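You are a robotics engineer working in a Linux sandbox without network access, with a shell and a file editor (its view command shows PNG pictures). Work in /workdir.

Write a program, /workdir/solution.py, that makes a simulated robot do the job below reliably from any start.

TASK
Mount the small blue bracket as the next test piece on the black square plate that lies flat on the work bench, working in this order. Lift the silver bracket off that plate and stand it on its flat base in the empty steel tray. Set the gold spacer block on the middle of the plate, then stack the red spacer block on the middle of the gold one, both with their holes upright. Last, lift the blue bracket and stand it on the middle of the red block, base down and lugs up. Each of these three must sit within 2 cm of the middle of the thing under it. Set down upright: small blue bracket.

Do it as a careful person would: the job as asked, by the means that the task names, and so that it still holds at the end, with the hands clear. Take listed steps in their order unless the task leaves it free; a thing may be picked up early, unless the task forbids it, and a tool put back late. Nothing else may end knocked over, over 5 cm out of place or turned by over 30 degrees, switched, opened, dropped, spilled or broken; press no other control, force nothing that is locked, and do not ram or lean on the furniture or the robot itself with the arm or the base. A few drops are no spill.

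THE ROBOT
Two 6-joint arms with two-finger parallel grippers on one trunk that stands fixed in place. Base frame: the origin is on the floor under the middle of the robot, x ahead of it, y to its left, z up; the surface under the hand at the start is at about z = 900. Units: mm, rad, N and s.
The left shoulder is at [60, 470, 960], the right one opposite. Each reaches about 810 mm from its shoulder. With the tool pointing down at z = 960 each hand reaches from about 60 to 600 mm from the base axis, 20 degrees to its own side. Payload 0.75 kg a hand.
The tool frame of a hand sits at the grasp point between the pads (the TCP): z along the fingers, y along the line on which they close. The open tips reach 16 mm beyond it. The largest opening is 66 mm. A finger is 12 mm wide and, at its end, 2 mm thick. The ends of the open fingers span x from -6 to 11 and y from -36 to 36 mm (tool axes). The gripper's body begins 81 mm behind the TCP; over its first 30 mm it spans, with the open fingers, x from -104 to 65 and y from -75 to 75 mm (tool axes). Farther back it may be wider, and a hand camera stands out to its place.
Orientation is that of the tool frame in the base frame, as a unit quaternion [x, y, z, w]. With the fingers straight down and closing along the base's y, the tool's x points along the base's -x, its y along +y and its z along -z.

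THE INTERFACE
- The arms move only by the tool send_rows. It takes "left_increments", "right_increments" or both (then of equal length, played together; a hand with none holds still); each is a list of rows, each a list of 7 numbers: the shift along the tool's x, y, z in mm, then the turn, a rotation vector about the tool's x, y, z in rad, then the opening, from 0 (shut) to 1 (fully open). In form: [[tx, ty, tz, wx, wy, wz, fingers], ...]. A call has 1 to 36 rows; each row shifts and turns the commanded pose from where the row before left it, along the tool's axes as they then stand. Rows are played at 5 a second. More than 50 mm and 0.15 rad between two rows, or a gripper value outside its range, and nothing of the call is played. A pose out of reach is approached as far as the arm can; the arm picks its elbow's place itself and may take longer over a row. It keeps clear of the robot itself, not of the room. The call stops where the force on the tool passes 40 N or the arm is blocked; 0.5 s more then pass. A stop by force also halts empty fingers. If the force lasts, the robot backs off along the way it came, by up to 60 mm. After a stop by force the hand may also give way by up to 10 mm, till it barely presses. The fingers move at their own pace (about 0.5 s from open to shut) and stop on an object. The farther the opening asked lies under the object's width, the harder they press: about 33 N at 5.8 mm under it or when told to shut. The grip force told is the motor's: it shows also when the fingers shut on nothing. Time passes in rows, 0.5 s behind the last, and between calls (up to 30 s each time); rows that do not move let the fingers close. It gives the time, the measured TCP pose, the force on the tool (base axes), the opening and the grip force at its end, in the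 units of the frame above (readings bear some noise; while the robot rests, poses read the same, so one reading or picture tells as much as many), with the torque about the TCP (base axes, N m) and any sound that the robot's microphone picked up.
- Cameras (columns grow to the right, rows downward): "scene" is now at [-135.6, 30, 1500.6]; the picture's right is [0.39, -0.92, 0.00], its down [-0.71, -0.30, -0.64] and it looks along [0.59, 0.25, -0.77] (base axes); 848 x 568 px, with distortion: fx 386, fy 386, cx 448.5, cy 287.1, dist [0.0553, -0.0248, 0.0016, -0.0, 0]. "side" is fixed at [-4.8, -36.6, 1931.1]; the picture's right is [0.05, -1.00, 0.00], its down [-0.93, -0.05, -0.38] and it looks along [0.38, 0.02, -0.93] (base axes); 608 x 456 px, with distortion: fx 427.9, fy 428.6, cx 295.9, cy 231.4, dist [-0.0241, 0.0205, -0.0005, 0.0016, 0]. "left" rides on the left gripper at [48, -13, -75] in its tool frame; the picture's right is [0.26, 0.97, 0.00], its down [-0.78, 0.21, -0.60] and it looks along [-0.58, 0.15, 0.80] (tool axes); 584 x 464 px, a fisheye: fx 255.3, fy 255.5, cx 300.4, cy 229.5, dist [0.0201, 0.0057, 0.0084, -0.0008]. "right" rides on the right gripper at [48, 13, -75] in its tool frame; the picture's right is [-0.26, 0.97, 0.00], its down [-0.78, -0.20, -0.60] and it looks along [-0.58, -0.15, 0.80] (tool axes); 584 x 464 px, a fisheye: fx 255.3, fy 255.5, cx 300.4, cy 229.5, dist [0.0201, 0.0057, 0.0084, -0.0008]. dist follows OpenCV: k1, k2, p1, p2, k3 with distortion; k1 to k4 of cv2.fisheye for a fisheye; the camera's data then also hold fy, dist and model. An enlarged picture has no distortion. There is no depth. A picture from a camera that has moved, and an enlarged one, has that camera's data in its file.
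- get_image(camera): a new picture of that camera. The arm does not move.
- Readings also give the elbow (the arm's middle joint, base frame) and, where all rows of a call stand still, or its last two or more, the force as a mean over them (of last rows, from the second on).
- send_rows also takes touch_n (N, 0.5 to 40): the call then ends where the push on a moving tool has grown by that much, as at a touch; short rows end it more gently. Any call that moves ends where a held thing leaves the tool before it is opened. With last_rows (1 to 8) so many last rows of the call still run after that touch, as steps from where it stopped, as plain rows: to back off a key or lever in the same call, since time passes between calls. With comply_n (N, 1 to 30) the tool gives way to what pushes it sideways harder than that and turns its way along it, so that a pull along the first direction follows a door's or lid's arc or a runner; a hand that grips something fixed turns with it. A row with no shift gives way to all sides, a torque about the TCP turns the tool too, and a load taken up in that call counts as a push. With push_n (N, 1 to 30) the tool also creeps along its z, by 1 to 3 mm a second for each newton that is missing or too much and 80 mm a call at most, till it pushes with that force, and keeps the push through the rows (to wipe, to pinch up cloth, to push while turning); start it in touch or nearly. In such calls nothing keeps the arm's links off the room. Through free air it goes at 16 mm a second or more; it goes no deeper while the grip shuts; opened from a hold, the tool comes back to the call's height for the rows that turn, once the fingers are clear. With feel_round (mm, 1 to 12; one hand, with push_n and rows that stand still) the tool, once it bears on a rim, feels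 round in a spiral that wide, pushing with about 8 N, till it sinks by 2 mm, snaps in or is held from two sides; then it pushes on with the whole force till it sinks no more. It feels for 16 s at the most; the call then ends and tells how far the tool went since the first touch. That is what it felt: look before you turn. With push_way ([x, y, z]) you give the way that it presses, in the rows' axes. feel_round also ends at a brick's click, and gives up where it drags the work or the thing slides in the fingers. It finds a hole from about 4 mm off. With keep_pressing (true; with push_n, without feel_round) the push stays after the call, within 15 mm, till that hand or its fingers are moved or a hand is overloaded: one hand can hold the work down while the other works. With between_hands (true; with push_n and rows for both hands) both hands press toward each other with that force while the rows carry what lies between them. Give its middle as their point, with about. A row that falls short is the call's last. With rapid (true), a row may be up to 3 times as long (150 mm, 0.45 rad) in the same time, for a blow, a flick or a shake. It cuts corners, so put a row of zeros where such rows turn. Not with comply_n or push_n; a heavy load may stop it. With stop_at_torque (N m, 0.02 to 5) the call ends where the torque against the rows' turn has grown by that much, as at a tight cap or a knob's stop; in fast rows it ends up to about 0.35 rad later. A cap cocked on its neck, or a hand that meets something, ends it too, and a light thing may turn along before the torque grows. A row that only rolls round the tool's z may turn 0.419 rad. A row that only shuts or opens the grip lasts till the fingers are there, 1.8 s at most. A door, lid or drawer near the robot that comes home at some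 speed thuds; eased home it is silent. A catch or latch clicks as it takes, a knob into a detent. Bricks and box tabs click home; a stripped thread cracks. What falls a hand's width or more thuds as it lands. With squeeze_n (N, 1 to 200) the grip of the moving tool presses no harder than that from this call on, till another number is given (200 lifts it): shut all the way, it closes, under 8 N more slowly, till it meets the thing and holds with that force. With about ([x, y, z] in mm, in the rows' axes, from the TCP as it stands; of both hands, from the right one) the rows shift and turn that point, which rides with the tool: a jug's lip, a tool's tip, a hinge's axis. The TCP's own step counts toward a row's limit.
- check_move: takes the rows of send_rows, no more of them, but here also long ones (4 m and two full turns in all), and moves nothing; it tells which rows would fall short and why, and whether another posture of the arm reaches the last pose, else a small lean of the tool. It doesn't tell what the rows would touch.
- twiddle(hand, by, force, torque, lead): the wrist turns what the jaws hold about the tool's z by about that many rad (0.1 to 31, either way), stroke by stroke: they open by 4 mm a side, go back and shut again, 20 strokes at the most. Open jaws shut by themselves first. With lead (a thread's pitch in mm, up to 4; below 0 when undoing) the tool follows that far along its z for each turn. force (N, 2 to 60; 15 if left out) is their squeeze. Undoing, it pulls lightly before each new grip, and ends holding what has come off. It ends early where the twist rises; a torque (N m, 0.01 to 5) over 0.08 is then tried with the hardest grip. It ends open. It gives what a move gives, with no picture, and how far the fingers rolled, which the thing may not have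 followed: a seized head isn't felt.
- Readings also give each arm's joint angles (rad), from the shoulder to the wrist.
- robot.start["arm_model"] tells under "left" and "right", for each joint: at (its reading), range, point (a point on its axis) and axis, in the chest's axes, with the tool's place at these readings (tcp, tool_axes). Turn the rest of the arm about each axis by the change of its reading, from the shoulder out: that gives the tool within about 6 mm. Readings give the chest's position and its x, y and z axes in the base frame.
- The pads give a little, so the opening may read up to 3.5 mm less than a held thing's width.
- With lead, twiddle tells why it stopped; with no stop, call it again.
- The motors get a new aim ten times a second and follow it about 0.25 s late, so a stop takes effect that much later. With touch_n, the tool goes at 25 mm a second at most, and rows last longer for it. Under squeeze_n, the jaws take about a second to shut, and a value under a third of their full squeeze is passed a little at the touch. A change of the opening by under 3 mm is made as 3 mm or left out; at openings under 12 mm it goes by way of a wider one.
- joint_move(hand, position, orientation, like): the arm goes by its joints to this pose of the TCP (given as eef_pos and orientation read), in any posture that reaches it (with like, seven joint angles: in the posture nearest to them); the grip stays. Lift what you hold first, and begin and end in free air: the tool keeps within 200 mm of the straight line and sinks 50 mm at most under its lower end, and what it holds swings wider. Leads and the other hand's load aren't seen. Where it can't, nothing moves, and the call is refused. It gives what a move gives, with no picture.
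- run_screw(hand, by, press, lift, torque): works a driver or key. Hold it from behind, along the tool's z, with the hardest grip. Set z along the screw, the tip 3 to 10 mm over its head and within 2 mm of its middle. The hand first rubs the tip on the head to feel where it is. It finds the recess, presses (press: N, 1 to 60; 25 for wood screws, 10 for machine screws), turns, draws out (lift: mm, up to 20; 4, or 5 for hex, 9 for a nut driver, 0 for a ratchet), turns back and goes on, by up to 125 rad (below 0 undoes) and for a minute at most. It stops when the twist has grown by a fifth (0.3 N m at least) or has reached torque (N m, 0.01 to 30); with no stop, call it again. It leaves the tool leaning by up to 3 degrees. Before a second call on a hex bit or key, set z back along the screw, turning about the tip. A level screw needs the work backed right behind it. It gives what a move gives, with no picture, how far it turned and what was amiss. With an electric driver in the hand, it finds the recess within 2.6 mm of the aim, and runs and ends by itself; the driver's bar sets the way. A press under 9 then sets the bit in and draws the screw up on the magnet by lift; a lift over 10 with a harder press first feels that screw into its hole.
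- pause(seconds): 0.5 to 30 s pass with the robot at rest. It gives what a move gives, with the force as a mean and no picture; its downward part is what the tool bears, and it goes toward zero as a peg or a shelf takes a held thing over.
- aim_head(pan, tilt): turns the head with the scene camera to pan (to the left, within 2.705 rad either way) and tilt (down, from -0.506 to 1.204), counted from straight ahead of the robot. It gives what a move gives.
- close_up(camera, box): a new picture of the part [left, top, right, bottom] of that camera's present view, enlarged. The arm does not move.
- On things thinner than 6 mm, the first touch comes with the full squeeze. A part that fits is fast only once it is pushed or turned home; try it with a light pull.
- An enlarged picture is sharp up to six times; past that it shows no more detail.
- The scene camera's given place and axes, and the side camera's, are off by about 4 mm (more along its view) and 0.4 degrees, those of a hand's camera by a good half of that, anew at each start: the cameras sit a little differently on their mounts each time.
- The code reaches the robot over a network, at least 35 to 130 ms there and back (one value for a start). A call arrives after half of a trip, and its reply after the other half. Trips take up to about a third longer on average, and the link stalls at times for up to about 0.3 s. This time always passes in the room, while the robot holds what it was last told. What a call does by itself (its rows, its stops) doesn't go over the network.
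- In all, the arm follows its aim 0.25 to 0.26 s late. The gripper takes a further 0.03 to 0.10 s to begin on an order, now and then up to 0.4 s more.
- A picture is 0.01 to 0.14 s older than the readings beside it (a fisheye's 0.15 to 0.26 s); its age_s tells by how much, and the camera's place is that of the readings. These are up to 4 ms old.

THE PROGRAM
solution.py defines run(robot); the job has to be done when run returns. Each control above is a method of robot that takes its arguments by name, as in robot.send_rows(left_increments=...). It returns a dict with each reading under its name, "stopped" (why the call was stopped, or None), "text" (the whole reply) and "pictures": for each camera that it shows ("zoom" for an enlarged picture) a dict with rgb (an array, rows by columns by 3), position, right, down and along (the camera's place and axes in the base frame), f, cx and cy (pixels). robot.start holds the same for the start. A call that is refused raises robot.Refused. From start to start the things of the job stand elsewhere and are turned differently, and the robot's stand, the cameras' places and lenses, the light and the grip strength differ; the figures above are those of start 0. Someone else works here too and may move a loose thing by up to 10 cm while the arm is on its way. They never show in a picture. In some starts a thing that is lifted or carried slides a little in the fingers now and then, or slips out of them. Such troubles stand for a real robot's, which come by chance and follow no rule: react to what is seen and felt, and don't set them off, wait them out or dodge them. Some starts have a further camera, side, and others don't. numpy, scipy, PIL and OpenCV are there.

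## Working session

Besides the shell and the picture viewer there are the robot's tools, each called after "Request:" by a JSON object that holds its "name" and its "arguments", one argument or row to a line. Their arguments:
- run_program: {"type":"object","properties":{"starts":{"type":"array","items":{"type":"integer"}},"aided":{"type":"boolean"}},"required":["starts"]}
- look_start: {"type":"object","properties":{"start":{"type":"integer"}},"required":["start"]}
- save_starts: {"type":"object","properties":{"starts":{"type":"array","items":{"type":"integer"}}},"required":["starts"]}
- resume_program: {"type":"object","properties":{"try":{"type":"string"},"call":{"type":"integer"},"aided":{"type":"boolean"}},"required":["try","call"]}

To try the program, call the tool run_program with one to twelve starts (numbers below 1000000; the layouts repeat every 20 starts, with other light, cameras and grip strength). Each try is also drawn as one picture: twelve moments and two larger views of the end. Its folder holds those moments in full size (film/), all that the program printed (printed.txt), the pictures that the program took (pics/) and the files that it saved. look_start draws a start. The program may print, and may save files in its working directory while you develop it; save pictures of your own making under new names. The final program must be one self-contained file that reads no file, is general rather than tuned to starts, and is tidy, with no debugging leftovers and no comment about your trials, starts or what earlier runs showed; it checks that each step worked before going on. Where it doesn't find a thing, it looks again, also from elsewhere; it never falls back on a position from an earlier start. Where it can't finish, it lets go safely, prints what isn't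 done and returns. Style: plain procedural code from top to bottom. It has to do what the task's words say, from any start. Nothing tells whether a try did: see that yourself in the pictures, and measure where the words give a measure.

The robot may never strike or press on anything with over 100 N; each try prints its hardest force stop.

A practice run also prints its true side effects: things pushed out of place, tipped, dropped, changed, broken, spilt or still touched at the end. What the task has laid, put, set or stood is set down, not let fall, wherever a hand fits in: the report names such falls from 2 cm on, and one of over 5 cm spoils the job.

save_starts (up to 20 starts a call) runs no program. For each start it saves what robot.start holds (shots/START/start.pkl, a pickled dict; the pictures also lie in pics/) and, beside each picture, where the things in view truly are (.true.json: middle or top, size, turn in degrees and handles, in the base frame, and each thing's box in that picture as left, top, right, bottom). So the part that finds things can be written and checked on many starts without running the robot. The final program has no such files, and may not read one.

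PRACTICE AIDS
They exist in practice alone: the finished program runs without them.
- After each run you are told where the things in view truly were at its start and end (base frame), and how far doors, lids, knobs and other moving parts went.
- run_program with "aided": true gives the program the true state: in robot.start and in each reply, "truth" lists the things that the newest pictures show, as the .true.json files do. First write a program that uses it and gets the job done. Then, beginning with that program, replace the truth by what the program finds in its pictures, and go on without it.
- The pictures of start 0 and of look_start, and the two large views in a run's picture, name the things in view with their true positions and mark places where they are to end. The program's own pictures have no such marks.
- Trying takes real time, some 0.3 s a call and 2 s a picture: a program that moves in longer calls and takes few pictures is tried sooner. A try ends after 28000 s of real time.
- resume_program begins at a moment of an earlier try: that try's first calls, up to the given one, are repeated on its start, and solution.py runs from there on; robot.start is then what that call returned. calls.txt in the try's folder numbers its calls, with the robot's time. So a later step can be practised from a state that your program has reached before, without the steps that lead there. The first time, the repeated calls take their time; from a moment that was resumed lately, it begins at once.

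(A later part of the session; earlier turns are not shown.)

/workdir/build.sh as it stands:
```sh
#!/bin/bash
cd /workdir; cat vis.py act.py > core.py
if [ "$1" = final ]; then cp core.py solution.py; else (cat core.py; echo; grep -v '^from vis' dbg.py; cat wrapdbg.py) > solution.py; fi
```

Request:
{"name": "run_program", "arguments": {
  "starts": [3010,3011,3012,3013,3014,3015,3016,3017,3018,3019]
}}

```text
start 3010: the program ran to its end; ended at 170 s after 177 calls; force stops 0; side effects: none; picture: runs/021_start3010/film.png
truly, at the start (base frame, mm): plain bracket middle [420.0, -120.0, 924.0], turned -90.0 degrees; parts tray top [432.0, -323.0, 903.0], turned 19.0 degrees; spacer block middle [285.0, -182.0, 912.0], turned 88.0 degrees; black test plate middle [420.0, -120.0, 902.0], turned -90.0 degrees; spacer block middle [321.0, 21.0, 912.0], turned 122.0 degrees; small blue bracket middle [408.0, 133.0, 919.0], turned 0.0 degrees; steel parts tray middle [432.0, -323.0, 911.0], turned 19.0 degrees; hose offcut middle [515.0, -80.0, 905.0], turned -90.0 degrees; pusher middle [575.0, 163.0, 921.0], slid to 0.0 (shut 0.0, open 112.0); spanner middle [522.0, -530.0, 904.0], turned -93.0 degrees; lift platen middle [685.0, -409.0, 1181.0], slid to 100.0 (shut 0.0, open 100.0); air start button middle [666.0, -498.0, 938.0], slid to -0.0 (shut 0.0, open 3.0)
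truly, at the end (base frame, mm): plain bracket middle [434.0, -323.0, 923.0], turned -160.0 degrees; parts tray top [432.0, -323.0, 903.0], turned 19.0 degrees; spacer block middle [421.0, -120.0, 917.0], turned 39.0 degrees; black test plate middle [420.0, -120.0, 902.0], turned -90.0 degrees; spacer block middle [423.0, -120.0, 942.0], turned 130.0 degrees; small blue bracket middle [423.0, -120.0, 974.0], turned -140.0 degrees; steel parts tray middle [432.0, -323.0, 911.0], turned 19.0 degrees; spanner middle [522.0, -530.0, 904.0], turned -93.0 degrees; hex key middle [512.0, -690.0, 902.0], turned -87.0 degrees; lift platen middle [685.0, -409.0, 1181.0], slid to 100.0 (shut 0.0, open 100.0); air start button middle [666.0, -498.0, 938.0], slid to -0.0 (shut 0.0, open 3.0); air vent button middle [666.0, -538.0, 938.0], slid to -0.0 (shut 0.0, open 3.0)
truly, parts that move: pusher slides from 0 (shut) to 112 (open) mm: 0 at the start, 0 to 0 on the way, 0 at the end; lift platen slides from 0 (shut) to 100 (open) mm: 100 at the start, 100 to 100 on the way, 100 at the end; air start button slides from 0 (shut) to 3 (open) mm: -0 at the start, -0 to -0 on the way, -0 at the end; air vent button slides from 0 (shut) to 3 (open) mm: -0 at the start, -0 to -0 on the way, -0 at the end; clamp jaw slides from 0 (shut) to 58 (open) mm: 0 at the start, 0 to 0 on the way, 0 at the end
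Done: the silver bracket stands in the tray, and the blue one on the stack.

start 3011: the program ran to its end; ended at 338 s after 334 calls; force stops 1, the hardest at 40 N; side effects: none; picture: runs/021_start3011/film.png
truly, at the start (base frame, mm): plain bracket middle [470.0, -29.0, 924.0], turned -90.0 degrees; parts tray top [407.0, -231.0, 903.0], turned 27.0 degrees; spacer block middle [358.0, 33.0, 912.0], turned 88.0 degrees; black test plate middle [470.0, -29.0, 902.0], turned -90.0 degrees; spacer block middle [415.0, 188.0, 912.0], turned -179.0 degrees; small blue bracket middle [500.0, 176.0, 919.0], turned 0.0 degrees; steel parts tray middle [407.0, -231.0, 911.0], turned 27.0 degrees; hose offcut middle [565.0, 11.0, 905.0], turned -90.0 degrees; pusher middle [625.0, 113.0, 921.0], slid to 0.0 (shut 0.0, open 112.0)
truly, at the end (base frame, mm): plain bracket middle [406.0, -230.0, 923.0], turned 60.0 degrees; parts tray top [407.0, -231.0, 903.0], turned 27.0 degrees; spacer block middle [472.0, -28.0, 917.0], turned 50.0 degrees; black test plate middle [470.0, -29.0, 902.0], turned -90.0 degrees; spacer block middle [475.0, -29.0, 942.0], turned 131.0 degrees; small blue bracket middle [473.0, -30.0, 974.0], turned -50.0 degrees; steel parts tray middle [407.0, -231.0, 911.0], turned 27.0 degrees; spanner middle [572.0, -439.0, 904.0], turned -93.0 degrees; hex key middle [562.0, -599.0, 902.0], turned -87.0 degrees; lift platen middle [735.0, -459.0, 1181.0], slid to 100.0 (shut 0.0, open 100.0)
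truly, parts that move: pusher slides from 0 (shut) to 112 (open) mm: 0 at the start, 0 to 0 on the way, 0 at the end; lift platen slides from 0 (shut) to 100 (open) mm: 100 at the start, 100 to 100 on the way, 100 at the end; clamp jaw slides from 0 (shut) to 58 (open) mm: 0 at the start, 0 to 0 on the way, 0 at the end; air start button slides from 0 (shut) to 3 (open) mm: -0 at the start, -0 to -0 on the way, -0 at the end; air vent button slides from 0 (shut) to 3 (open) mm: -0 at the start, -0 to -0 on the way, -0 at the end; lift lever turns from -25 (shut) to 25 (open) degrees: 25 at the start, 25 to 25 on the way, 25 at the end; lift speed knob turns from 0 (shut) to 180 (open) degrees: 90 at the start, 90 to 90 on the way, 90 at the end; stacker lever turns from -25 (shut) to 25 (open) degrees: -25 at the start, -25 to -25 on the way, -25 at the end
Setback: the silver bracket does not come to rest where it should.
Setback: the right arm stopped in row 2 (right hand): the force on the tool passed its limit at 40 N (the readings are from after the stop).
Setback: the right arm stopped in row 1 (right hand): the held thing left the tool.
Setback: the right arm stopped in row 7 (right hand): the held thing left the tool.
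Setback: the silver bracket is not where it was seen.
Done: the silver bracket stands in the tray, and the blue one on the stack.

start 3012: the program ran to its end; ended at 166 s after 167 calls; force stops 0; side effects: none; picture: runs/021_start3012/film.png
truly, at the start (base frame, mm): plain bracket middle [470.0, 99.0, 924.0], turned -90.0 degrees; parts tray top [428.0, -109.0, 903.0], turned 110.0 degrees; spacer block middle [357.0, 159.0, 912.0], turned 38.0 degrees; black test plate middle [470.0, 99.0, 902.0], turned -90.0 degrees; spacer block middle [392.0, 231.0, 912.0], turned 110.0 degrees; small blue bracket middle [483.0, 192.0, 919.0], turned 0.0 degrees; steel parts tray middle [428.0, -109.0, 911.0], turned 110.0 degrees; hose offcut middle [565.0, 139.0, 905.0], turned -90.0 degrees; pusher middle [625.0, 163.0, 921.0], slid to 0.0 (shut 0.0, open 112.0); spanner middle [572.0, -311.0, 904.0], turned -93.0 degrees
truly, at the end (base frame, mm): plain bracket middle [416.0, -68.0, 923.0], turned -59.0 degrees; parts tray top [428.0, -109.0, 903.0], turned 110.0 degrees; spacer block middle [471.0, 100.0, 917.0], turned 140.0 degrees; black test plate middle [470.0, 99.0, 902.0], turned -90.0 degrees; spacer block middle [471.0, 98.0, 942.0], turned 140.0 degrees; small blue bracket middle [472.0, 96.0, 974.0], turned -40.0 degrees; hex key middle [562.0, -471.0, 902.0], turned -87.0 degrees; spanner middle [572.0, -311.0, 904.0], turned -93.0 degrees; lift platen middle [735.0, -409.0, 1181.0], slid to 100.0 (shut 0.0, open 100.0); steel parts tray middle [428.0, -109.0, 911.0], turned 110.0 degrees
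truly, parts that move: pusher slides from 0 (shut) to 112 (open) mm: 0 at the start, 0 to 0 on the way, 0 at the end; lift platen slides from 0 (shut) to 100 (open) mm: 100 at the start, 100 to 100 on the way, 100 at the end; clamp jaw slides from 0 (shut) to 58 (open) mm: 0 at the start, 0 to 0 on the way, 0 at the end
Setback: the left arm stopped in row 4 (left hand): the held thing left the tool.
Done: the silver bracket stands in the tray, and the blue one on the stack.

start 3013: the program ran to its end; ended at 165 s after 176 calls; force stops 0; side effects: none; picture: runs/021_start3013/film.png
truly, at the start (base frame, mm): plain bracket middle [420.0, -196.0, 924.0], turned -90.0 degrees; parts tray top [438.0, -400.0, 903.0], turned -23.0 degrees; spacer block middle [305.0, -227.0, 912.0], turned 35.0 degrees; black test plate middle [420.0, -196.0, 902.0], turned -90.0 degrees; spacer block middle [399.0, 46.0, 912.0], turned 50.0 degrees; small blue bracket middle [424.0, -21.0, 919.0], turned 0.0 degrees; steel parts tray middle [438.0, -400.0, 911.0], turned -23.0 degrees; pusher middle [575.0, 113.0, 921.0], slid to 0.0 (shut 0.0, open 112.0); hose offcut middle [515.0, -156.0, 905.0], turned -90.0 degrees; lift platen middle [685.0, -459.0, 1181.0], slid to 100.0 (shut 0.0, open 100.0); spanner middle [522.0, -606.0, 904.0], turned -93.0 degrees
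truly, at the end (base frame, mm): plain bracket middle [440.0, -400.0, 923.0], turned -170.0 degrees; parts tray top [438.0, -400.0, 903.0], turned -23.0 degrees; spacer block middle [423.0, -194.0, 917.0], turned 40.0 degrees; black test plate middle [421.0, -195.0, 902.0], turned -90.0 degrees; spacer block middle [426.0, -194.0, 942.0], turned 39.0 degrees; small blue bracket middle [426.0, -193.0, 974.0], turned 40.0 degrees; steel parts tray middle [438.0, -400.0, 911.0], turned -23.0 degrees; spanner middle [522.0, -606.0, 904.0], turned -93.0 degrees; lift platen middle [685.0, -459.0, 1181.0], slid to 100.0 (shut 0.0, open 100.0); air start button middle [666.0, -548.0, 938.0], slid to -0.0 (shut 0.0, open 3.0); air vent button middle [666.0, -588.0, 938.0], slid to -0.0 (shut 0.0, open 3.0); hex key middle [512.0, -766.0, 902.0], turned -87.0 degrees; hose offcut middle [515.0, -156.0, 905.0], turned -90.0 degrees
truly, parts that move: pusher slides from 0 (shut) to 112 (open) mm: 0 at the start, 0 to 0 on the way, 0 at the end; lift platen slides from 0 (shut) to 100 (open) mm: 100 at the start, 100 to 100 on the way, 100 at the end; air start button slides from 0 (shut) to 3 (open) mm: -0 at the start, -0 to -0 on the way, -0 at the end; air vent button slides from 0 (shut) to 3 (open) mm: -0 at the start, -0 to -0 on the way, -0 at the end; clamp jaw slides from 0 (shut) to 58 (open) mm: 0 at the start, 0 to 0 on the way, 0 at the end
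Done: the silver bracket stands in the tray, and the blue one on the stack.

start 3014: the program ran to its end; ended at 256 s after 241 calls; force stops 0; side effects: none; picture: runs/021_start3014/film.png
truly, at the start (base frame, mm): plain bracket middle [520.0, 26.0, 924.0], turned -90.0 degrees; parts tray top [457.0, -199.0, 903.0], turned 171.0 degrees; spacer block middle [374.0, 32.0, 912.0], turned -68.0 degrees; black test plate middle [520.0, 26.0, 902.0], turned -90.0 degrees; spacer block middle [434.0, 289.0, 912.0], turned -176.0 degrees; small blue bracket middle [539.0, 233.0, 919.0], turned 0.0 degrees; hex key middle [612.0, -544.0, 902.0], turned -87.0 degrees; spanner middle [622.0, -384.0, 904.0], turned -93.0 degrees; sponge middle [640.0, -950.0, 916.0]; hose offcut middle [615.0, 66.0, 905.0], turned -90.0 degrees
truly, at the end (base frame, mm): plain bracket middle [458.0, -199.0, 923.0], turned -150.0 degrees; parts tray top [457.0, -199.0, 903.0], turned 171.0 degrees; spacer block middle [522.0, 25.0, 917.0], turned -40.0 degrees; black test plate middle [521.0, 25.0, 902.0], turned -90.0 degrees; spacer block middle [522.0, 22.0, 942.0], turned 140.0 degrees; small blue bracket middle [524.0, 21.0, 974.0], turned -40.0 degrees; hex key middle [612.0, -544.0, 902.0], turned -87.0 degrees; steel parts tray middle [457.0, -199.0, 911.0], turned 171.0 degrees; spanner middle [622.0, -384.0, 904.0], turned -93.0 degrees; pusher middle [675.0, 363.0, 921.0], slid to 0.0 (shut 0.0, open 112.0)
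truly, parts that move: pusher slides from 0 (shut) to 112 (open) mm: 0 at the start, 0 to 0 on the way, 0 at the end; clamp jaw slides from 0 (shut) to 58 (open) mm: 0 at the start, 0 to 0 on the way, 0 at the end; lift platen slides from 0 (shut) to 100 (open) mm: 100 at the start, 100 to 100 on the way, 100 at the end; air start button slides from 0 (shut) to 3 (open) mm: -0 at the start, -0 to -0 on the way, -0 at the end; air vent button slides from 0 (shut) to 3 (open) mm: -0 at the start, -0 to -0 on the way, -0 at the end
Setback: the silver bracket is not where it was seen.
Setback: the silver bracket is not where it was seen.
Setback: the silver bracket is not where it was seen.
Setback: the silver bracket is not where it was seen.
Done: the silver bracket stands in the tray, and the blue one on the stack.

start 3015: the program ran to its end; ended at 143 s after 144 calls; force stops 0; side effects: none; picture: runs/021_start3015/film.png
truly, at the start (base frame, mm): plain bracket middle [470.0, -17.0, 924.0], turned -90.0 degrees; parts tray top [437.0, -176.0, 903.0], turned 178.0 degrees; spacer block middle [372.0, -74.0, 912.0], turned -6.0 degrees; black test plate middle [470.0, -17.0, 902.0], turned -90.0 degrees; spacer block middle [407.0, 231.0, 912.0], turned -132.0 degrees; small blue bracket middle [463.0, 172.0, 919.0], turned 0.0 degrees; steel parts tray middle [437.0, -176.0, 911.0], turned 178.0 degrees; pusher middle [625.0, 313.0, 921.0], slid to 0.0 (shut 0.0, open 112.0); hose offcut middle [565.0, 23.0, 905.0], turned -90.0 degrees
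truly, at the end (base frame, mm): plain bracket middle [436.0, -173.0, 923.0], turned -141.0 degrees; parts tray top [437.0, -176.0, 903.0], turned 178.0 degrees; spacer block middle [473.0, -15.0, 917.0], turned -41.0 degrees; black test plate middle [471.0, -17.0, 902.0], turned -90.0 degrees; spacer block middle [473.0, -16.0, 942.0], turned -140.0 degrees; small blue bracket middle [475.0, -18.0, 974.0], turned -49.0 degrees; spanner middle [572.0, -427.0, 904.0], turned -93.0 degrees; hex key middle [562.0, -587.0, 902.0], turned -87.0 degrees; steel parts tray middle [437.0, -176.0, 911.0], turned 178.0 degrees; pusher middle [625.0, 313.0, 921.0], slid to 0.0 (shut 0.0, open 112.0)
truly, parts that move: pusher slides from 0 (shut) to 112 (open) mm: 0 at the start, 0 to 0 on the way, 0 at the end; lift platen slides from 0 (shut) to 100 (open) mm: 100 at the start, 100 to 100 on the way, 100 at the end; air start button slides from 0 (shut) to 3 (open) mm: -0 at the start, -0 to -0 on the way, -0 at the end; air vent button slides from 0 (shut) to 3 (open) mm: -0 at the start, -0 to -0 on the way, -0 at the end; clamp jaw slides from 0 (shut) to 58 (open) mm: 0 at the start, 0 to 0 on the way, 0 at the end
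Done: the silver bracket stands in the tray, and the blue one on the stack.

start 3016: the program ran to its end; ended at 214 s after 209 calls; force stops 0; side effects: none; picture: runs/021_start3016/film.png
truly, at the start (base frame, mm): plain bracket middle [420.0, -55.0, 924.0], turned -90.0 degrees; parts tray top [405.0, -276.0, 903.0], turned 102.0 degrees; spacer block middle [299.0, -91.0, 912.0], turned 151.0 degrees; black test plate middle [420.0, -55.0, 902.0], turned -90.0 degrees; spacer block middle [354.0, 114.0, 912.0], turned 122.0 degrees; small blue bracket middle [357.0, 183.0, 919.0], turned 0.0 degrees; steel parts tray middle [405.0, -276.0, 911.0], turned 102.0 degrees; hose offcut middle [515.0, -15.0, 905.0], turned -90.0 degrees; pusher middle [575.0, 163.0, 921.0], slid to 0.0 (shut 0.0, open 112.0); spanner middle [522.0, -465.0, 904.0], turned -93.0 degrees; lift platen middle [685.0, -409.0, 1181.0], slid to 100.0 (shut 0.0, open 100.0)
truly, at the end (base frame, mm): plain bracket middle [412.0, -277.0, 923.0], turned -149.0 degrees; parts tray top [405.0, -276.0, 903.0], turned 102.0 degrees; spacer block middle [423.0, -53.0, 917.0], turned 139.0 degrees; black test plate middle [421.0, -53.0, 902.0], turned -90.0 degrees; spacer block middle [423.0, -53.0, 942.0], turned 140.0 degrees; small blue bracket middle [423.0, -54.0, 974.0], turned -130.0 degrees; steel parts tray middle [405.0, -276.0, 911.0], turned 102.0 degrees; spanner middle [522.0, -465.0, 904.0], turned -93.0 degrees; hex key middle [512.0, -625.0, 902.0], turned -87.0 degrees; lift platen middle [685.0, -409.0, 1181.0], slid to 100.0 (shut 0.0, open 100.0); air start button middle [666.0, -498.0, 938.0], slid to -0.0 (shut 0.0, open 3.0); air vent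 button middle [666.0, -538.0, 938.0], slid to -0.0 (shut 0.0, open 3.0)
truly, parts that move: pusher slides from 0 (shut) to 112 (open) mm: 0 at the start, 0 to 0 on the way, 0 at the end; lift platen slides from 0 (shut) to 100 (open) mm: 100 at the start, 100 to 100 on the way, 100 at the end; air start button slides from 0 (shut) to 3 (open) mm: -0 at the start, -0 to -0 on the way, -0 at the end; air vent button slides from 0 (shut) to 3 (open) mm: -0 at the start, -0 to -0 on the way, -0 at the end; clamp jaw slides from 0 (shut) to 58 (open) mm: 0 at the start, 0 to 0 on the way, 0 at the end
Done: the silver bracket stands in the tray, and the blue one on the stack.

start 3017: the program ran to its end; ended at 133 s after 143 calls; force stops 0; side effects: none; picture: runs/021_start3017/film.png
truly, at the start (base frame, mm): plain bracket middle [415.0, 40.0, 924.0], turned -90.0 degrees; parts tray top [432.0, -200.0, 903.0], turned 3.0 degrees; spacer block middle [314.0, 23.0, 912.0], turned 35.0 degrees; black test plate middle [415.0, 40.0, 902.0], turned -90.0 degrees; spacer block middle [342.0, 173.0, 912.0], turned -152.0 degrees; small blue bracket middle [338.0, 117.0, 919.0], turned 0.0 degrees; steel parts tray middle [432.0, -200.0, 911.0], turned 3.0 degrees; hose offcut middle [510.0, 80.0, 905.0], turned -90.0 degrees; pusher middle [625.0, 213.0, 921.0], slid to 0.0 (shut 0.0, open 112.0); spanner middle [517.0, -370.0, 904.0], turned -93.0 degrees
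truly, at the end (base frame, mm): plain bracket middle [430.0, -199.0, 923.0], turned -141.0 degrees; parts tray top [432.0, -200.0, 903.0], turned 3.0 degrees; spacer block middle [419.0, 37.0, 917.0], turned 40.0 degrees; black test plate middle [416.0, 39.0, 902.0], turned -90.0 degrees; spacer block middle [419.0, 38.0, 942.0], turned -140.0 degrees; small blue bracket middle [419.0, 39.0, 974.0], turned -49.0 degrees; hex key middle [507.0, -530.0, 902.0], turned -87.0 degrees; spanner middle [517.0, -370.0, 904.0], turned -93.0 degrees; steel parts tray middle [432.0, -200.0, 911.0], turned 3.0 degrees
truly, parts that move: pusher slides from 0 (shut) to 112 (open) mm: 0 at the start, 0 to 0 on the way, 0 at the end; clamp jaw slides from 0 (shut) to 58 (open) mm: 0 at the start, 0 to 0 on the way, 0 at the end; air start button slides from 0 (shut) to 3 (open) mm: -0 at the start, -0 to -0 on the way, -0 at the end; lift platen slides from 0 (shut) to 100 (open) mm: 100 at the start, 100 to 100 on the way, 100 at the end; air vent button slides from 0 (shut) to 3 (open) mm: -0 at the start, -0 to -0 on the way, -0 at the end
Done: the silver bracket stands in the tray, and the blue one on the stack.

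start 3018: the program ran to its end; ended at 170 s after 175 calls; force stops 0; side effects: none; picture: runs/021_start3018/film.png
truly, at the start (base frame, mm): plain bracket middle [420.0, 101.0, 924.0], turned -90.0 degrees; parts tray top [378.0, -189.0, 903.0], turned -105.0 degrees; spacer block middle [256.0, 149.0, 912.0], turned 119.0 degrees; black test plate middle [420.0, 101.0, 902.0], turned -90.0 degrees; spacer block middle [317.0, 286.0, 912.0], turned -94.0 degrees; small blue bracket middle [423.0, 272.0, 919.0], turned 0.0 degrees; hex key middle [512.0, -469.0, 902.0], turned -87.0 degrees; spanner middle [522.0, -309.0, 904.0], turned -93.0 degrees; steel parts tray middle [378.0, -189.0, 911.0], turned -105.0 degrees; lift platen middle [685.0, -359.0, 1181.0], slid to 100.0 (shut 0.0, open 100.0); hose offcut middle [515.0, 141.0, 905.0], turned -90.0 degrees; pusher middle [575.0, 213.0, 921.0], slid to 0.0 (shut 0.0, open 112.0); air start button middle [666.0, -448.0, 938.0], slid to -0.0 (shut 0.0, open 3.0); air vent button middle [666.0, -488.0, 938.0], slid to -0.0 (shut 0.0, open 3.0)
truly, at the end (base frame, mm): plain bracket middle [384.0, -188.0, 923.0], turned -141.0 degrees; parts tray top [378.0, -189.0, 903.0], turned -105.0 degrees; spacer block middle [421.0, 101.0, 917.0], turned 131.0 degrees; black test plate middle [422.0, 98.0, 902.0], turned -90.0 degrees; spacer block middle [421.0, 98.0, 942.0], turned -140.0 degrees; small blue bracket middle [422.0, 98.0, 974.0], turned -50.0 degrees; hex key middle [512.0, -469.0, 902.0], turned -87.0 degrees; spanner middle [522.0, -309.0, 904.0], turned -93.0 degrees; steel parts tray middle [378.0, -189.0, 911.0], turned -105.0 degrees; lift platen middle [685.0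, -359.0, 1181.0], slid to 100.0 (shut 0.0, open 100.0); air vent button middle [666.0, -488.0, 938.0], slid to -0.0 (shut 0.0, open 3.0); air start button middle [666.0, -448.0, 938.0], slid to -0.0 (shut 0.0, open 3.0); pusher middle [575.0, 213.0, 921.0], slid to 0.0 (shut 0.0, open 112.0)
truly, parts that move: lift platen slides from 0 (shut) to 100 (open) mm: 100 at the start, 100 to 100 on the way, 100 at the end; pusher slides from 0 (shut) to 112 (open) mm: 0 at the start, 0 to 0 on the way, 0 at the end; air start button slides from 0 (shut) to 3 (open) mm: -0 at the start, -0 to -0 on the way, -0 at the end; air vent button slides from 0 (shut) to 3 (open) mm: -0 at the start, -0 to -0 on the way, -0 at the end; clamp jaw slides from 0 (shut) to 58 (open) mm: 0 at the start, 0 to 0 on the way, 0 at the end
Done: the silver bracket stands in the tray, and the blue one on the stack.

start 3019: the program ran to its end; ended at 166 s after 160 calls; force stops 0; side effects: none; picture: runs/021_start3019/film.png
truly, at the start (base frame, mm): plain bracket middle [420.0, 85.0, 924.0], turned -90.0 degrees; parts tray top [342.0, -160.0, 903.0], turned -85.0 degrees; spacer block middle [314.0, 23.0, 912.0], turned 157.0 degrees; black test plate middle [420.0, 85.0, 902.0], turned -90.0 degrees; spacer block middle [358.0, 238.0, 912.0], turned 135.0 degrees; small blue bracket middle [456.0, 232.0, 919.0], turned 0.0 degrees; steel parts tray middle [342.0, -160.0, 911.0], turned -85.0 degrees; hose offcut middle [515.0, 125.0, 905.0], turned -90.0 degrees; pusher middle [575.0, 163.0, 921.0], slid to 0.0 (shut 0.0, open 112.0); spanner middle [522.0, -325.0, 904.0], turned -93.0 degrees; clamp jaw middle [720.0, 168.0, 922.0], slid to 0.0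 (shut 0.0, open 58.0)
truly, at the end (base frame, mm): plain bracket middle [340.0, -117.0, 923.0], turned -68.0 degrees; parts tray top [342.0, -160.0, 903.0], turned -85.0 degrees; spacer block middle [423.0, 81.0, 917.0], turned 131.0 degrees; black test plate middle [421.0, 84.0, 902.0], turned -90.0 degrees; spacer block middle [423.0, 82.0, 942.0], turned 131.0 degrees; small blue bracket middle [423.0, 82.0, 974.0], turned -50.0 degrees; hex key middle [512.0, -485.0, 902.0], turned -87.0 degrees; spanner middle [522.0, -325.0, 904.0], turned -93.0 degrees; steel parts tray middle [342.0, -160.0, 911.0], turned -85.0 degrees; lift platen middle [685.0, -409.0, 1181.0], slid to 100.0 (shut 0.0, open 100.0); air start button middle [666.0, -498.0, 938.0], slid to -0.0 (shut 0.0, open 3.0); air vent button middle [666.0, -538.0, 938.0], slid to -0.0 (shut 0.0, open 3.0)
truly, parts that move: pusher slides from 0 (shut) to 112 (open) mm: 0 at the start, 0 to 0 on the way, 0 at the end; clamp jaw slides from 0 (shut) to 58 (open) mm: 0 at the start, 0 to 0 on the way, 0 at the end; lift platen slides from 0 (shut) to 100 (open) mm: 100 at the start, 100 to 100 on the way, 100 at the end; air start button slides from 0 (shut) to 3 (open) mm: -0 at the start, -0 to -0 on the way, -0 at the end; air vent button slides from 0 (shut) to 3 (open) mm: -0 at the start, -0 to -0 on the way, -0 at the end; lift speed knob turns from 0 (shut) to 180 (open) degrees: 90 at the start, 90 to 90 on the way, 90 at the end
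Setback: the gold block is not where it was seen.
Done: the silver bracket stands in the tray, and the blue one on the stack.
```

View /workdir/runs/021_start3011/film.png

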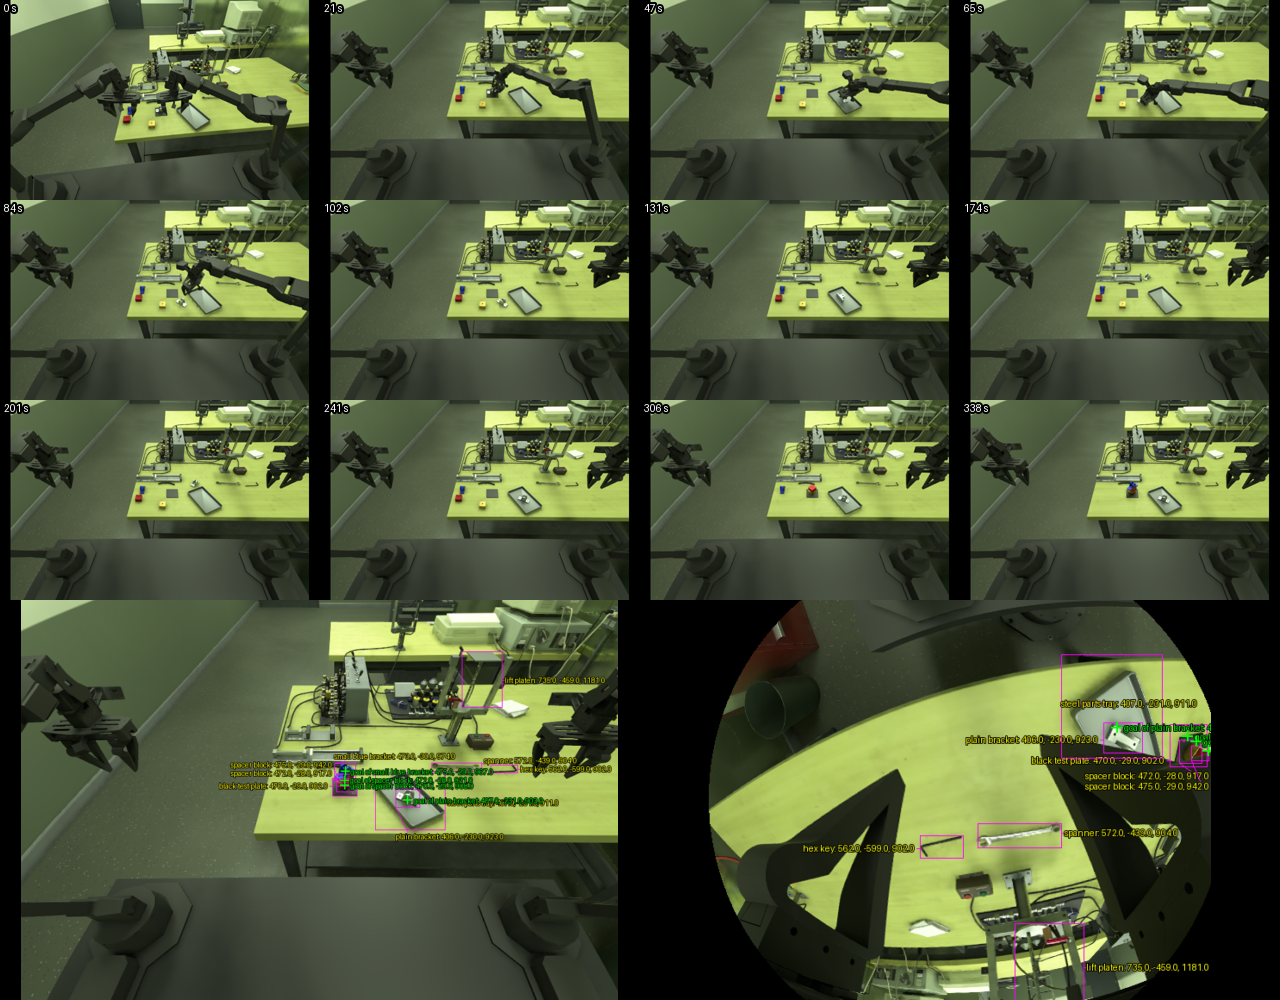

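```bash
cd /workdir; cp solution.py v/solution_tally1.py; cat dbg.py wrapdbg.py lg.py; ls runs/021_start3011/pics | grep png | tr '\n' ' '
```

```text
import cv2,numpy as np
from vis import *
def truth_things(truth,ref=None):
    out={};blocks=[]
    for t in truth:
        n={'plain bracket':'silver','small blue bracket':'blue','black test plate':'plate','steel parts tray':'tray','spacer block':'block'}.get(t['name'])
        if t['name']=='parts tray': out.setdefault('tray',pose(turn(UP*np.radians(t['yaw'])),np.array(t['top'])+[0,0,8]))
        if not n: continue
        c=np.array(t['centre'],float); c[2]=np.mean(t['foot_top_z'])
        P=pose(turn(UP*np.radians(t['yaw'])),c)
        if n=='block': blocks.append(P)
        else: out[n]=P
    if len(blocks)==2:
        blocks.sort(key=lambda P:P[1,3]); out['gold'],out['red']=blocks
    return out
def draw(pic,things,scale=1,names=None):
    im=cv2.resize(pic['rgb'][...,::-1],None,fx=scale,fy=scale,interpolation=cv2.INTER_CUBIC).copy()
    if pic.get('hidden') is not None:
        cs,_=cv2.findContours(cv2.resize((pic['hidden']>0).astype(np.uint8),im.shape[1::-1]),cv2.RETR_LIST,cv2.CHAIN_APPROX_NONE); cv2.drawContours(im,cs,-1,(255,255,0),1)
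    for n in names or things:
        if n.startswith('finger'): continue
        p,nr,w=seen_edges(pic,n,things)
        if len(p)==0: continue
        for u,v in (project(pic,p)+.5)*scale-.5: cv2.circle(im,(int(round(u*8)),int(round(v*8))),6,(255,0,255),-1,cv2.LINE_AA,3)
    return im


# ======== debug wrapper
import time, pickle, traceback
_run = run
_L = open('log.txt','w')
def P(*a): print(*a,file=_L,flush=True)
_S = dict(t=0,truth=None,k=0,recs=[])
np.set_printoptions(precision=1,suppress=True,linewidth=220)
class _R:
    def __init__(s,r): s._r=r; s.start=r.start; s.Refused=r.Refused; s.n=0
    def __getattr__(s,n):
        f=getattr(s._r,n)
        def g(**kw):
            r=f(**kw); s.n+=1; _S['n']=s.n
            if 't' in r: _S['t']=r['t']; _S['reply']=r
            if 'truth' in r: _S['truth']=r['truth']
            if r.get('pictures'): _S['pic']=list(r['pictures'].values())[0]
            if n=='send_rows':
                h='left' if 'left_increments' in kw else 'right'
                _S.setdefault('moves',[]).append(dict(n=s.n,hand=h,rows=kw[h+'_increments'],**{k:v for k,v in r.items() if k not in('pictures','truth')}))
                extra=[l for l in r['text'].split('\n') if not l.startswith(('t:','stops so far','left_','right_','chest','head','left joints','right joints'))]
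                if r['stopped'] or extra: P('   !!',r['stopped'],extra)
            return r
        return g
def _wrap(name,after):
    f=globals()[name]
    def g(*a,**k):
        t=time.process_time(); r=f(*a,**k); after(r,a,time.process_time()-t); return r
    globals()[name]=g
def _n(arm,T): 
    v=to_numbers(arm,T); return np.r_[v[:3],np.degrees(v[3:])]
def _tr(): 
    return [(t['name'][:6],t['centre'],t['yaw'],t['tilt']) for t in (_S['truth'] or []) if t['name'] in ('plain bracket','small blue bracket','spacer block','black test plate','steel parts tray')]
def _a_play(r,a,dt):
    arm=a[1]; rep=_S['reply']
    P(f"  #{_S['n']} t{_S['t']:.0f} play {arm['hand'][0]} n{len(a[2])} goal",_n(arm,to_pose(a[2][-1])),'miss',_n(arm,tool_pose(arm))-_n(arm,to_pose(a[2][-1])),'lead',arm['command'][:3]-arm['read'][:3,3],'F',np.array(rep[arm['hand']+'_force']),'w',arm['width'],'s',(arm['ways']>0)*1)
_wrap('play',_a_play)
def _a_survey(r,a,dt):
    P(f"#{_S['n']} t{_S['t']:.0f} SURVEY cpu {dt:.1f}",{n:(np.round(f[:3,3]).astype(int).tolist(),int(np.degrees(np.arctan2(f[1,0],f[0,0]))),int(np.degrees(np.arccos(np.clip(f[2,2],-1,1))))) for n,f in a[1]['things'].items()},'missing',r)
    if _S['truth']: P('   truth',_tr())
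_wrap('survey',_a_survey)
def _a_rest(th,a,dt):
    found=a[0]
    ims=[cv2.resize(draw(p,th),(636,428)) for n,(f,p) in found.items()]
    ims+=[np.zeros((428,636,3),np.uint8)]*(6-len(ims))
    cv2.imwrite(f"d{_S['n']:03d}_survey.jpg",np.vstack([np.hstack(ims[:3]),np.hstack(ims[3:])]))
    P('   sup',{n:round(support(p,n,th)[0],2) for n,(f,p) in found.items()},'dz',{n:round(float(f[2,3]-th[n][2,3])) for n,(f,p) in found.items()})
_wrap('bring_to_rest',_a_rest)
def _a_plan(r,a,dt):
    arm=a[0]['arms'][r['hand']]
    P(f"PLAN {a[1]}->{a[2]} cpu {dt:.1f}",{k:(np.round(v,1) if not isinstance(v,(str,type(None))) else v) for k,v in r.items() if k!='grip'},'pick',_n(arm,a[0]['things'][a[1]]@np.linalg.inv(r['grip'])))
_wrap('plan',_a_plan)
_sup=support
def support(pic,n,th):
    _S['last']=(pic,th); return _sup(pic,n,th)
_look=look
def look(robot,arm,things,names=None,*x):
    import copy
    pre=dict(arm=copy.deepcopy(arm),things=copy.deepcopy(things),names=names,x=x)
    t=time.process_time(); r=_look(robot,arm,things,names,*x); dt=time.process_time()-t
    pic,sc=_S['last']
    pre.update(pic={k:v for k,v in _S['pic'].items() if k!='rgb'},n=_S['n'],truth=_S['truth'])
    _S['recs'].append(pre)
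    cv2.imwrite(f"d{_S['n']:03d}_look.jpg",draw(pic,sc,1.5))
    g=''
    if arm['held']:
        G=arm['grip']; g=f"grip {G[:3,3]} up {np.degrees(np.arctan2(-G[0,2],-G[2,2])):.1f} {np.degrees(np.arcsin(G[1,2])):.1f} bottom {corners(arm['held'],tool_pose(arm)@G)[:,2].min():.1f}"
    P(f" #{_S['n']} look {names} ->",{n[:2]:'%.2f/%.0f'%v for n,v in r.items()},f"cpu {dt:.1f} err",arm['error'][0],np.degrees(arm['error'][1]),'mount %.1f'%arm['mount'][1],{n[:2]:'%.2f/%.0f'%_sup(pic,n,sc) for n in things if _sup(pic,n,sc)[1]>0 and n not in r},g)
    return r
def _a_fing(r,a,dt):
    P(f"  #{_S['n']} fingers {a[2]} -> {a[1]['width']}", 'tool',_n(a[1],tool_pose(a[1])))
    if _S['truth']: P('   truth',_tr())
_wrap('set_fingers',_a_fing)
_print=print
def print(*a,**k):
    if 'file' not in k: _print('SAYS',*a,file=_L)
    _print(*a,**k)
def run(robot):
    try: _run(_R(robot))
    except Exception:
        P(traceback.format_exc()); raise
    finally:
        P('END t',_S['t']); pickle.dump(_S['recs'],open('looks.pkl','wb')); pickle.dump(dict(start={k:v for k,v in robot.start.items() if k!='pictures'},moves=_S.get('moves')),open('moves.pkl','wb'))
import sys,re,glob
# compact view of a log: python3 lg.py run start [kinds] [from] [to]
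d=glob.glob(f'runs/{int(sys.argv[1]):03d}_start{sys.argv[2]}')[0]
kinds=sys.argv[3] if len(sys.argv)>3 else 'S'
lo,hi=(int(sys.argv[4]),int(sys.argv[5])) if len(sys.argv)>5 else (0,9999)
n=0
for l in open(d+'/log.txt'):
    m=re.search(r'#(\d+)',l)
    if m: n=int(m.group(1))
    if not lo<=n<=hi: continue
    k='p' if ' play ' in l else 'l' if ' look ' in l else 't' if l.strip().startswith('truth') else 'f' if ' fingers ' in l and '#' in l else 'v' if 'SURVEY' in l or l.strip().startswith('sup') else 'S'
    if k in kinds or k=='S':
        l=re.sub(r'np\.float64\(([^)]*)\)',r'\1',l); l=re.sub(r'cpu \S+ ','',l); l=l.replace("'",'').replace('array','')
        l=re.sub(r'\[ +','[',l); l=re.sub(r' +',' ',l); l=re.sub(r'\. ',' ',l)
        print(l.strip()[:330])
000_left.png 000_right.png 000_scene.png 000_side.png 005_scene.png 006_zoom.png 007_zoom.png 008_zoom.png 009_zoom.png 010_zoom.png 011_zoom.png 014_right.png 016_right.png 018_right.png 020_right.png 023_right.png 029_right.png 031_right.png 036_right.png 045_scene.png 046_zoom.png 047_zoom.png 048_zoom.png 049_zoom.png 050_zoom.png 052_right.png 056_right.png 060_right.png 068_scene.png 069_zoom.png 070_zoom.png 071_zoom.png 072_zoom.png 073_zoom.png 075_right.png 077_right.png 080_right.png 092_scene.png 093_zoom.png 094_zoom.png 095_zoom.png 096_zoom.png 097_zoom.png 098_zoom.png 101_right.png 103_right.png 105_right.png 107_right.png 110_right.png 121_scene.png 122_zoom.png 123_zoom.png 124_zoom.png 125_zoom.png 126_zoom.png 127_zoom.png 128_zoom.png 129_zoom.png 130_zoom.png 133_right.png 136_right.png 138_right.png 140_right.png 142_right.png 152_scene.png 153_zoom.png 154_zoom.png 155_zoom.png 156_zoom.png 157_zoom.png 158_zoom.png 159_zoom.png 160_zoom.png 163_right.png 165_right.png 167_right.png 169_right.png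 171_right.png 177_right.png 179_right.png 181_right.png 195_scene.png 196_zoom.png 197_zoom.png 198_zoom.png 199_zoom.png 200_zoom.png 201_zoom.png 202_zoom.png 203_zoom.png 204_zoom.png 205_zoom.png 207_zoom.png 209_right.png 211_right.png 217_scene.png 218_zoom.png 219_zoom.png 220_zoom.png 221_zoom.png 222_zoom.png 223_zoom.png 224_zoom.png 225_zoom.png 226_zoom.png 229_right.png 231_right.png 233_right.png 235_right.png 237_right.png 242_right.png 244_right.png 246_right.png 256_scene.png 257_zoom.png 258_zoom.png 259_zoom.png 260_zoom.png 261_zoom.png 262_zoom.png 264_right.png 266_right.png 268_right.png 270_right.png 274_right.png 278_right.png 280_right.png 282_right.png 292_scene.png 293_zoom.png 294_zoom.png 295_zoom.png 296_zoom.png 297_zoom.png 298_zoom.png 300_left.png 302_left.png 304_left.png 306_left.png 309_left.png 314_left.png 316_left.png 318_left.png 328_scene.png 329_zoom.png 330_zoom.png 331_zoom.png 332_zoom.png 333_zoom.png 334_zoom.png 336_left.png 338_left.png 340_left.png 342_left.png 344_left.png 348_left.png 351_left.png 353_left.png 362_scene.png 363_zoom.png 364_zoom.png 365_zoom.png 366_zoom.png 367_zoom.png 368_zoom.png 
```

```bash
cd /workdir && ./build.sh
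```

```text
(no output)
```

Request:
{"name": "run_program", "arguments": {
  "starts": [3011,3014],
  "aided": true
}}

```text
start 3011: the program ran to its end; ended at 193 s after 203 calls; force stops 0; side effects: none; picture: runs/022_start3011/film.png
truly, at the start (base frame, mm): plain bracket middle [470.0, -29.0, 924.0], turned -90.0 degrees; parts tray top [407.0, -231.0, 903.0], turned 27.0 degrees; spacer block middle [358.0, 33.0, 912.0], turned 88.0 degrees; black test plate middle [470.0, -29.0, 902.0], turned -90.0 degrees; spacer block middle [415.0, 188.0, 912.0], turned -179.0 degrees; small blue bracket middle [500.0, 176.0, 919.0], turned 0.0 degrees; steel parts tray middle [407.0, -231.0, 911.0], turned 27.0 degrees; hose offcut middle [565.0, 11.0, 905.0], turned -90.0 degrees; pusher middle [625.0, 113.0, 921.0], slid to 0.0 (shut 0.0, open 112.0)
truly, at the end (base frame, mm): plain bracket middle [417.0, -233.0, 923.0], turned -160.0 degrees; parts tray top [407.0, -231.0, 903.0], turned 27.0 degrees; spacer block middle [473.0, -27.0, 917.0], turned 50.0 degrees; black test plate middle [470.0, -29.0, 902.0], turned -90.0 degrees; spacer block middle [474.0, -28.0, 942.0], turned 130.0 degrees; small blue bracket middle [476.0, -30.0, 974.0], turned -50.0 degrees; steel parts tray middle [407.0, -231.0, 911.0], turned 27.0 degrees; spanner middle [572.0, -439.0, 904.0], turned -93.0 degrees; hex key middle [562.0, -599.0, 902.0], turned -87.0 degrees; lift platen middle [735.0, -459.0, 1181.0], slid to 100.0 (shut 0.0, open 100.0)
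truly, parts that move: pusher slides from 0 (shut) to 112 (open) mm: 0 at the start, 0 to 0 on the way, 0 at the end; lift platen slides from 0 (shut) to 100 (open) mm: 100 at the start, 100 to 100 on the way, 100 at the end; clamp jaw slides from 0 (shut) to 58 (open) mm: 0 at the start, 0 to 0 on the way, 0 at the end; air start button slides from 0 (shut) to 3 (open) mm: -0 at the start, -0 to -0 on the way, -0 at the end
Setback: the silver bracket does not come to rest where it should.
Setback: the gold block is not where it was seen.
Setback: the left arm stopped in row 4 (left hand): the held thing left the tool.
Done: the silver bracket stands in the tray, and the blue one on the stack.

start 3014: the program ran to its end; ended at 178 s after 177 calls; force stops 0; side effects: none; picture: runs/022_start3014/film.png
truly, at the start (base frame, mm): plain bracket middle [520.0, 26.0, 924.0], turned -90.0 degrees; parts tray top [457.0, -199.0, 903.0], turned 171.0 degrees; spacer block middle [374.0, 32.0, 912.0], turned -68.0 degrees; black test plate middle [520.0, 26.0, 902.0], turned -90.0 degrees; spacer block middle [434.0, 289.0, 912.0], turned -176.0 degrees; small blue bracket middle [539.0, 233.0, 919.0], turned 0.0 degrees; hex key middle [612.0, -544.0, 902.0], turned -87.0 degrees; spanner middle [622.0, -384.0, 904.0], turned -93.0 degrees; sponge middle [640.0, -950.0, 916.0]; hose offcut middle [615.0, 66.0, 905.0], turned -90.0 degrees
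truly, at the end (base frame, mm): plain bracket middle [461.0, -199.0, 923.0], turned -150.0 degrees; parts tray top [457.0, -199.0, 903.0], turned 171.0 degrees; spacer block middle [522.0, 24.0, 917.0], turned -40.0 degrees; black test plate middle [520.0, 26.0, 902.0], turned -90.0 degrees; spacer block middle [522.0, 22.0, 942.0], turned 140.0 degrees; small blue bracket middle [521.0, 21.0, 974.0], turned -40.0 degrees; hex key middle [612.0, -544.0, 902.0], turned -87.0 degrees; steel parts tray middle [457.0, -199.0, 911.0], turned 171.0 degrees; spanner middle [622.0, -384.0, 904.0], turned -93.0 degrees; pusher middle [675.0, 363.0, 921.0], slid to 0.0 (shut 0.0, open 112.0)
truly, parts that move: pusher slides from 0 (shut) to 112 (open) mm: 0 at the start, 0 to 0 on the way, 0 at the end; lift platen slides from 0 (shut) to 100 (open) mm: 100 at the start, 100 to 100 on the way, 100 at the end; clamp jaw slides from 0 (shut) to 58 (open) mm: 0 at the start, 0 to 0 on the way, 0 at the end; air start button slides from 0 (shut) to 3 (open) mm: -0 at the start, -0 to -0 on the way, -0 at the end; air vent button slides from 0 (shut) to 3 (open) mm: -0 at the start, -0 to -0 on the way, -0 at the end
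Done: the silver bracket stands in the tray, and the blue one on the stack.
```

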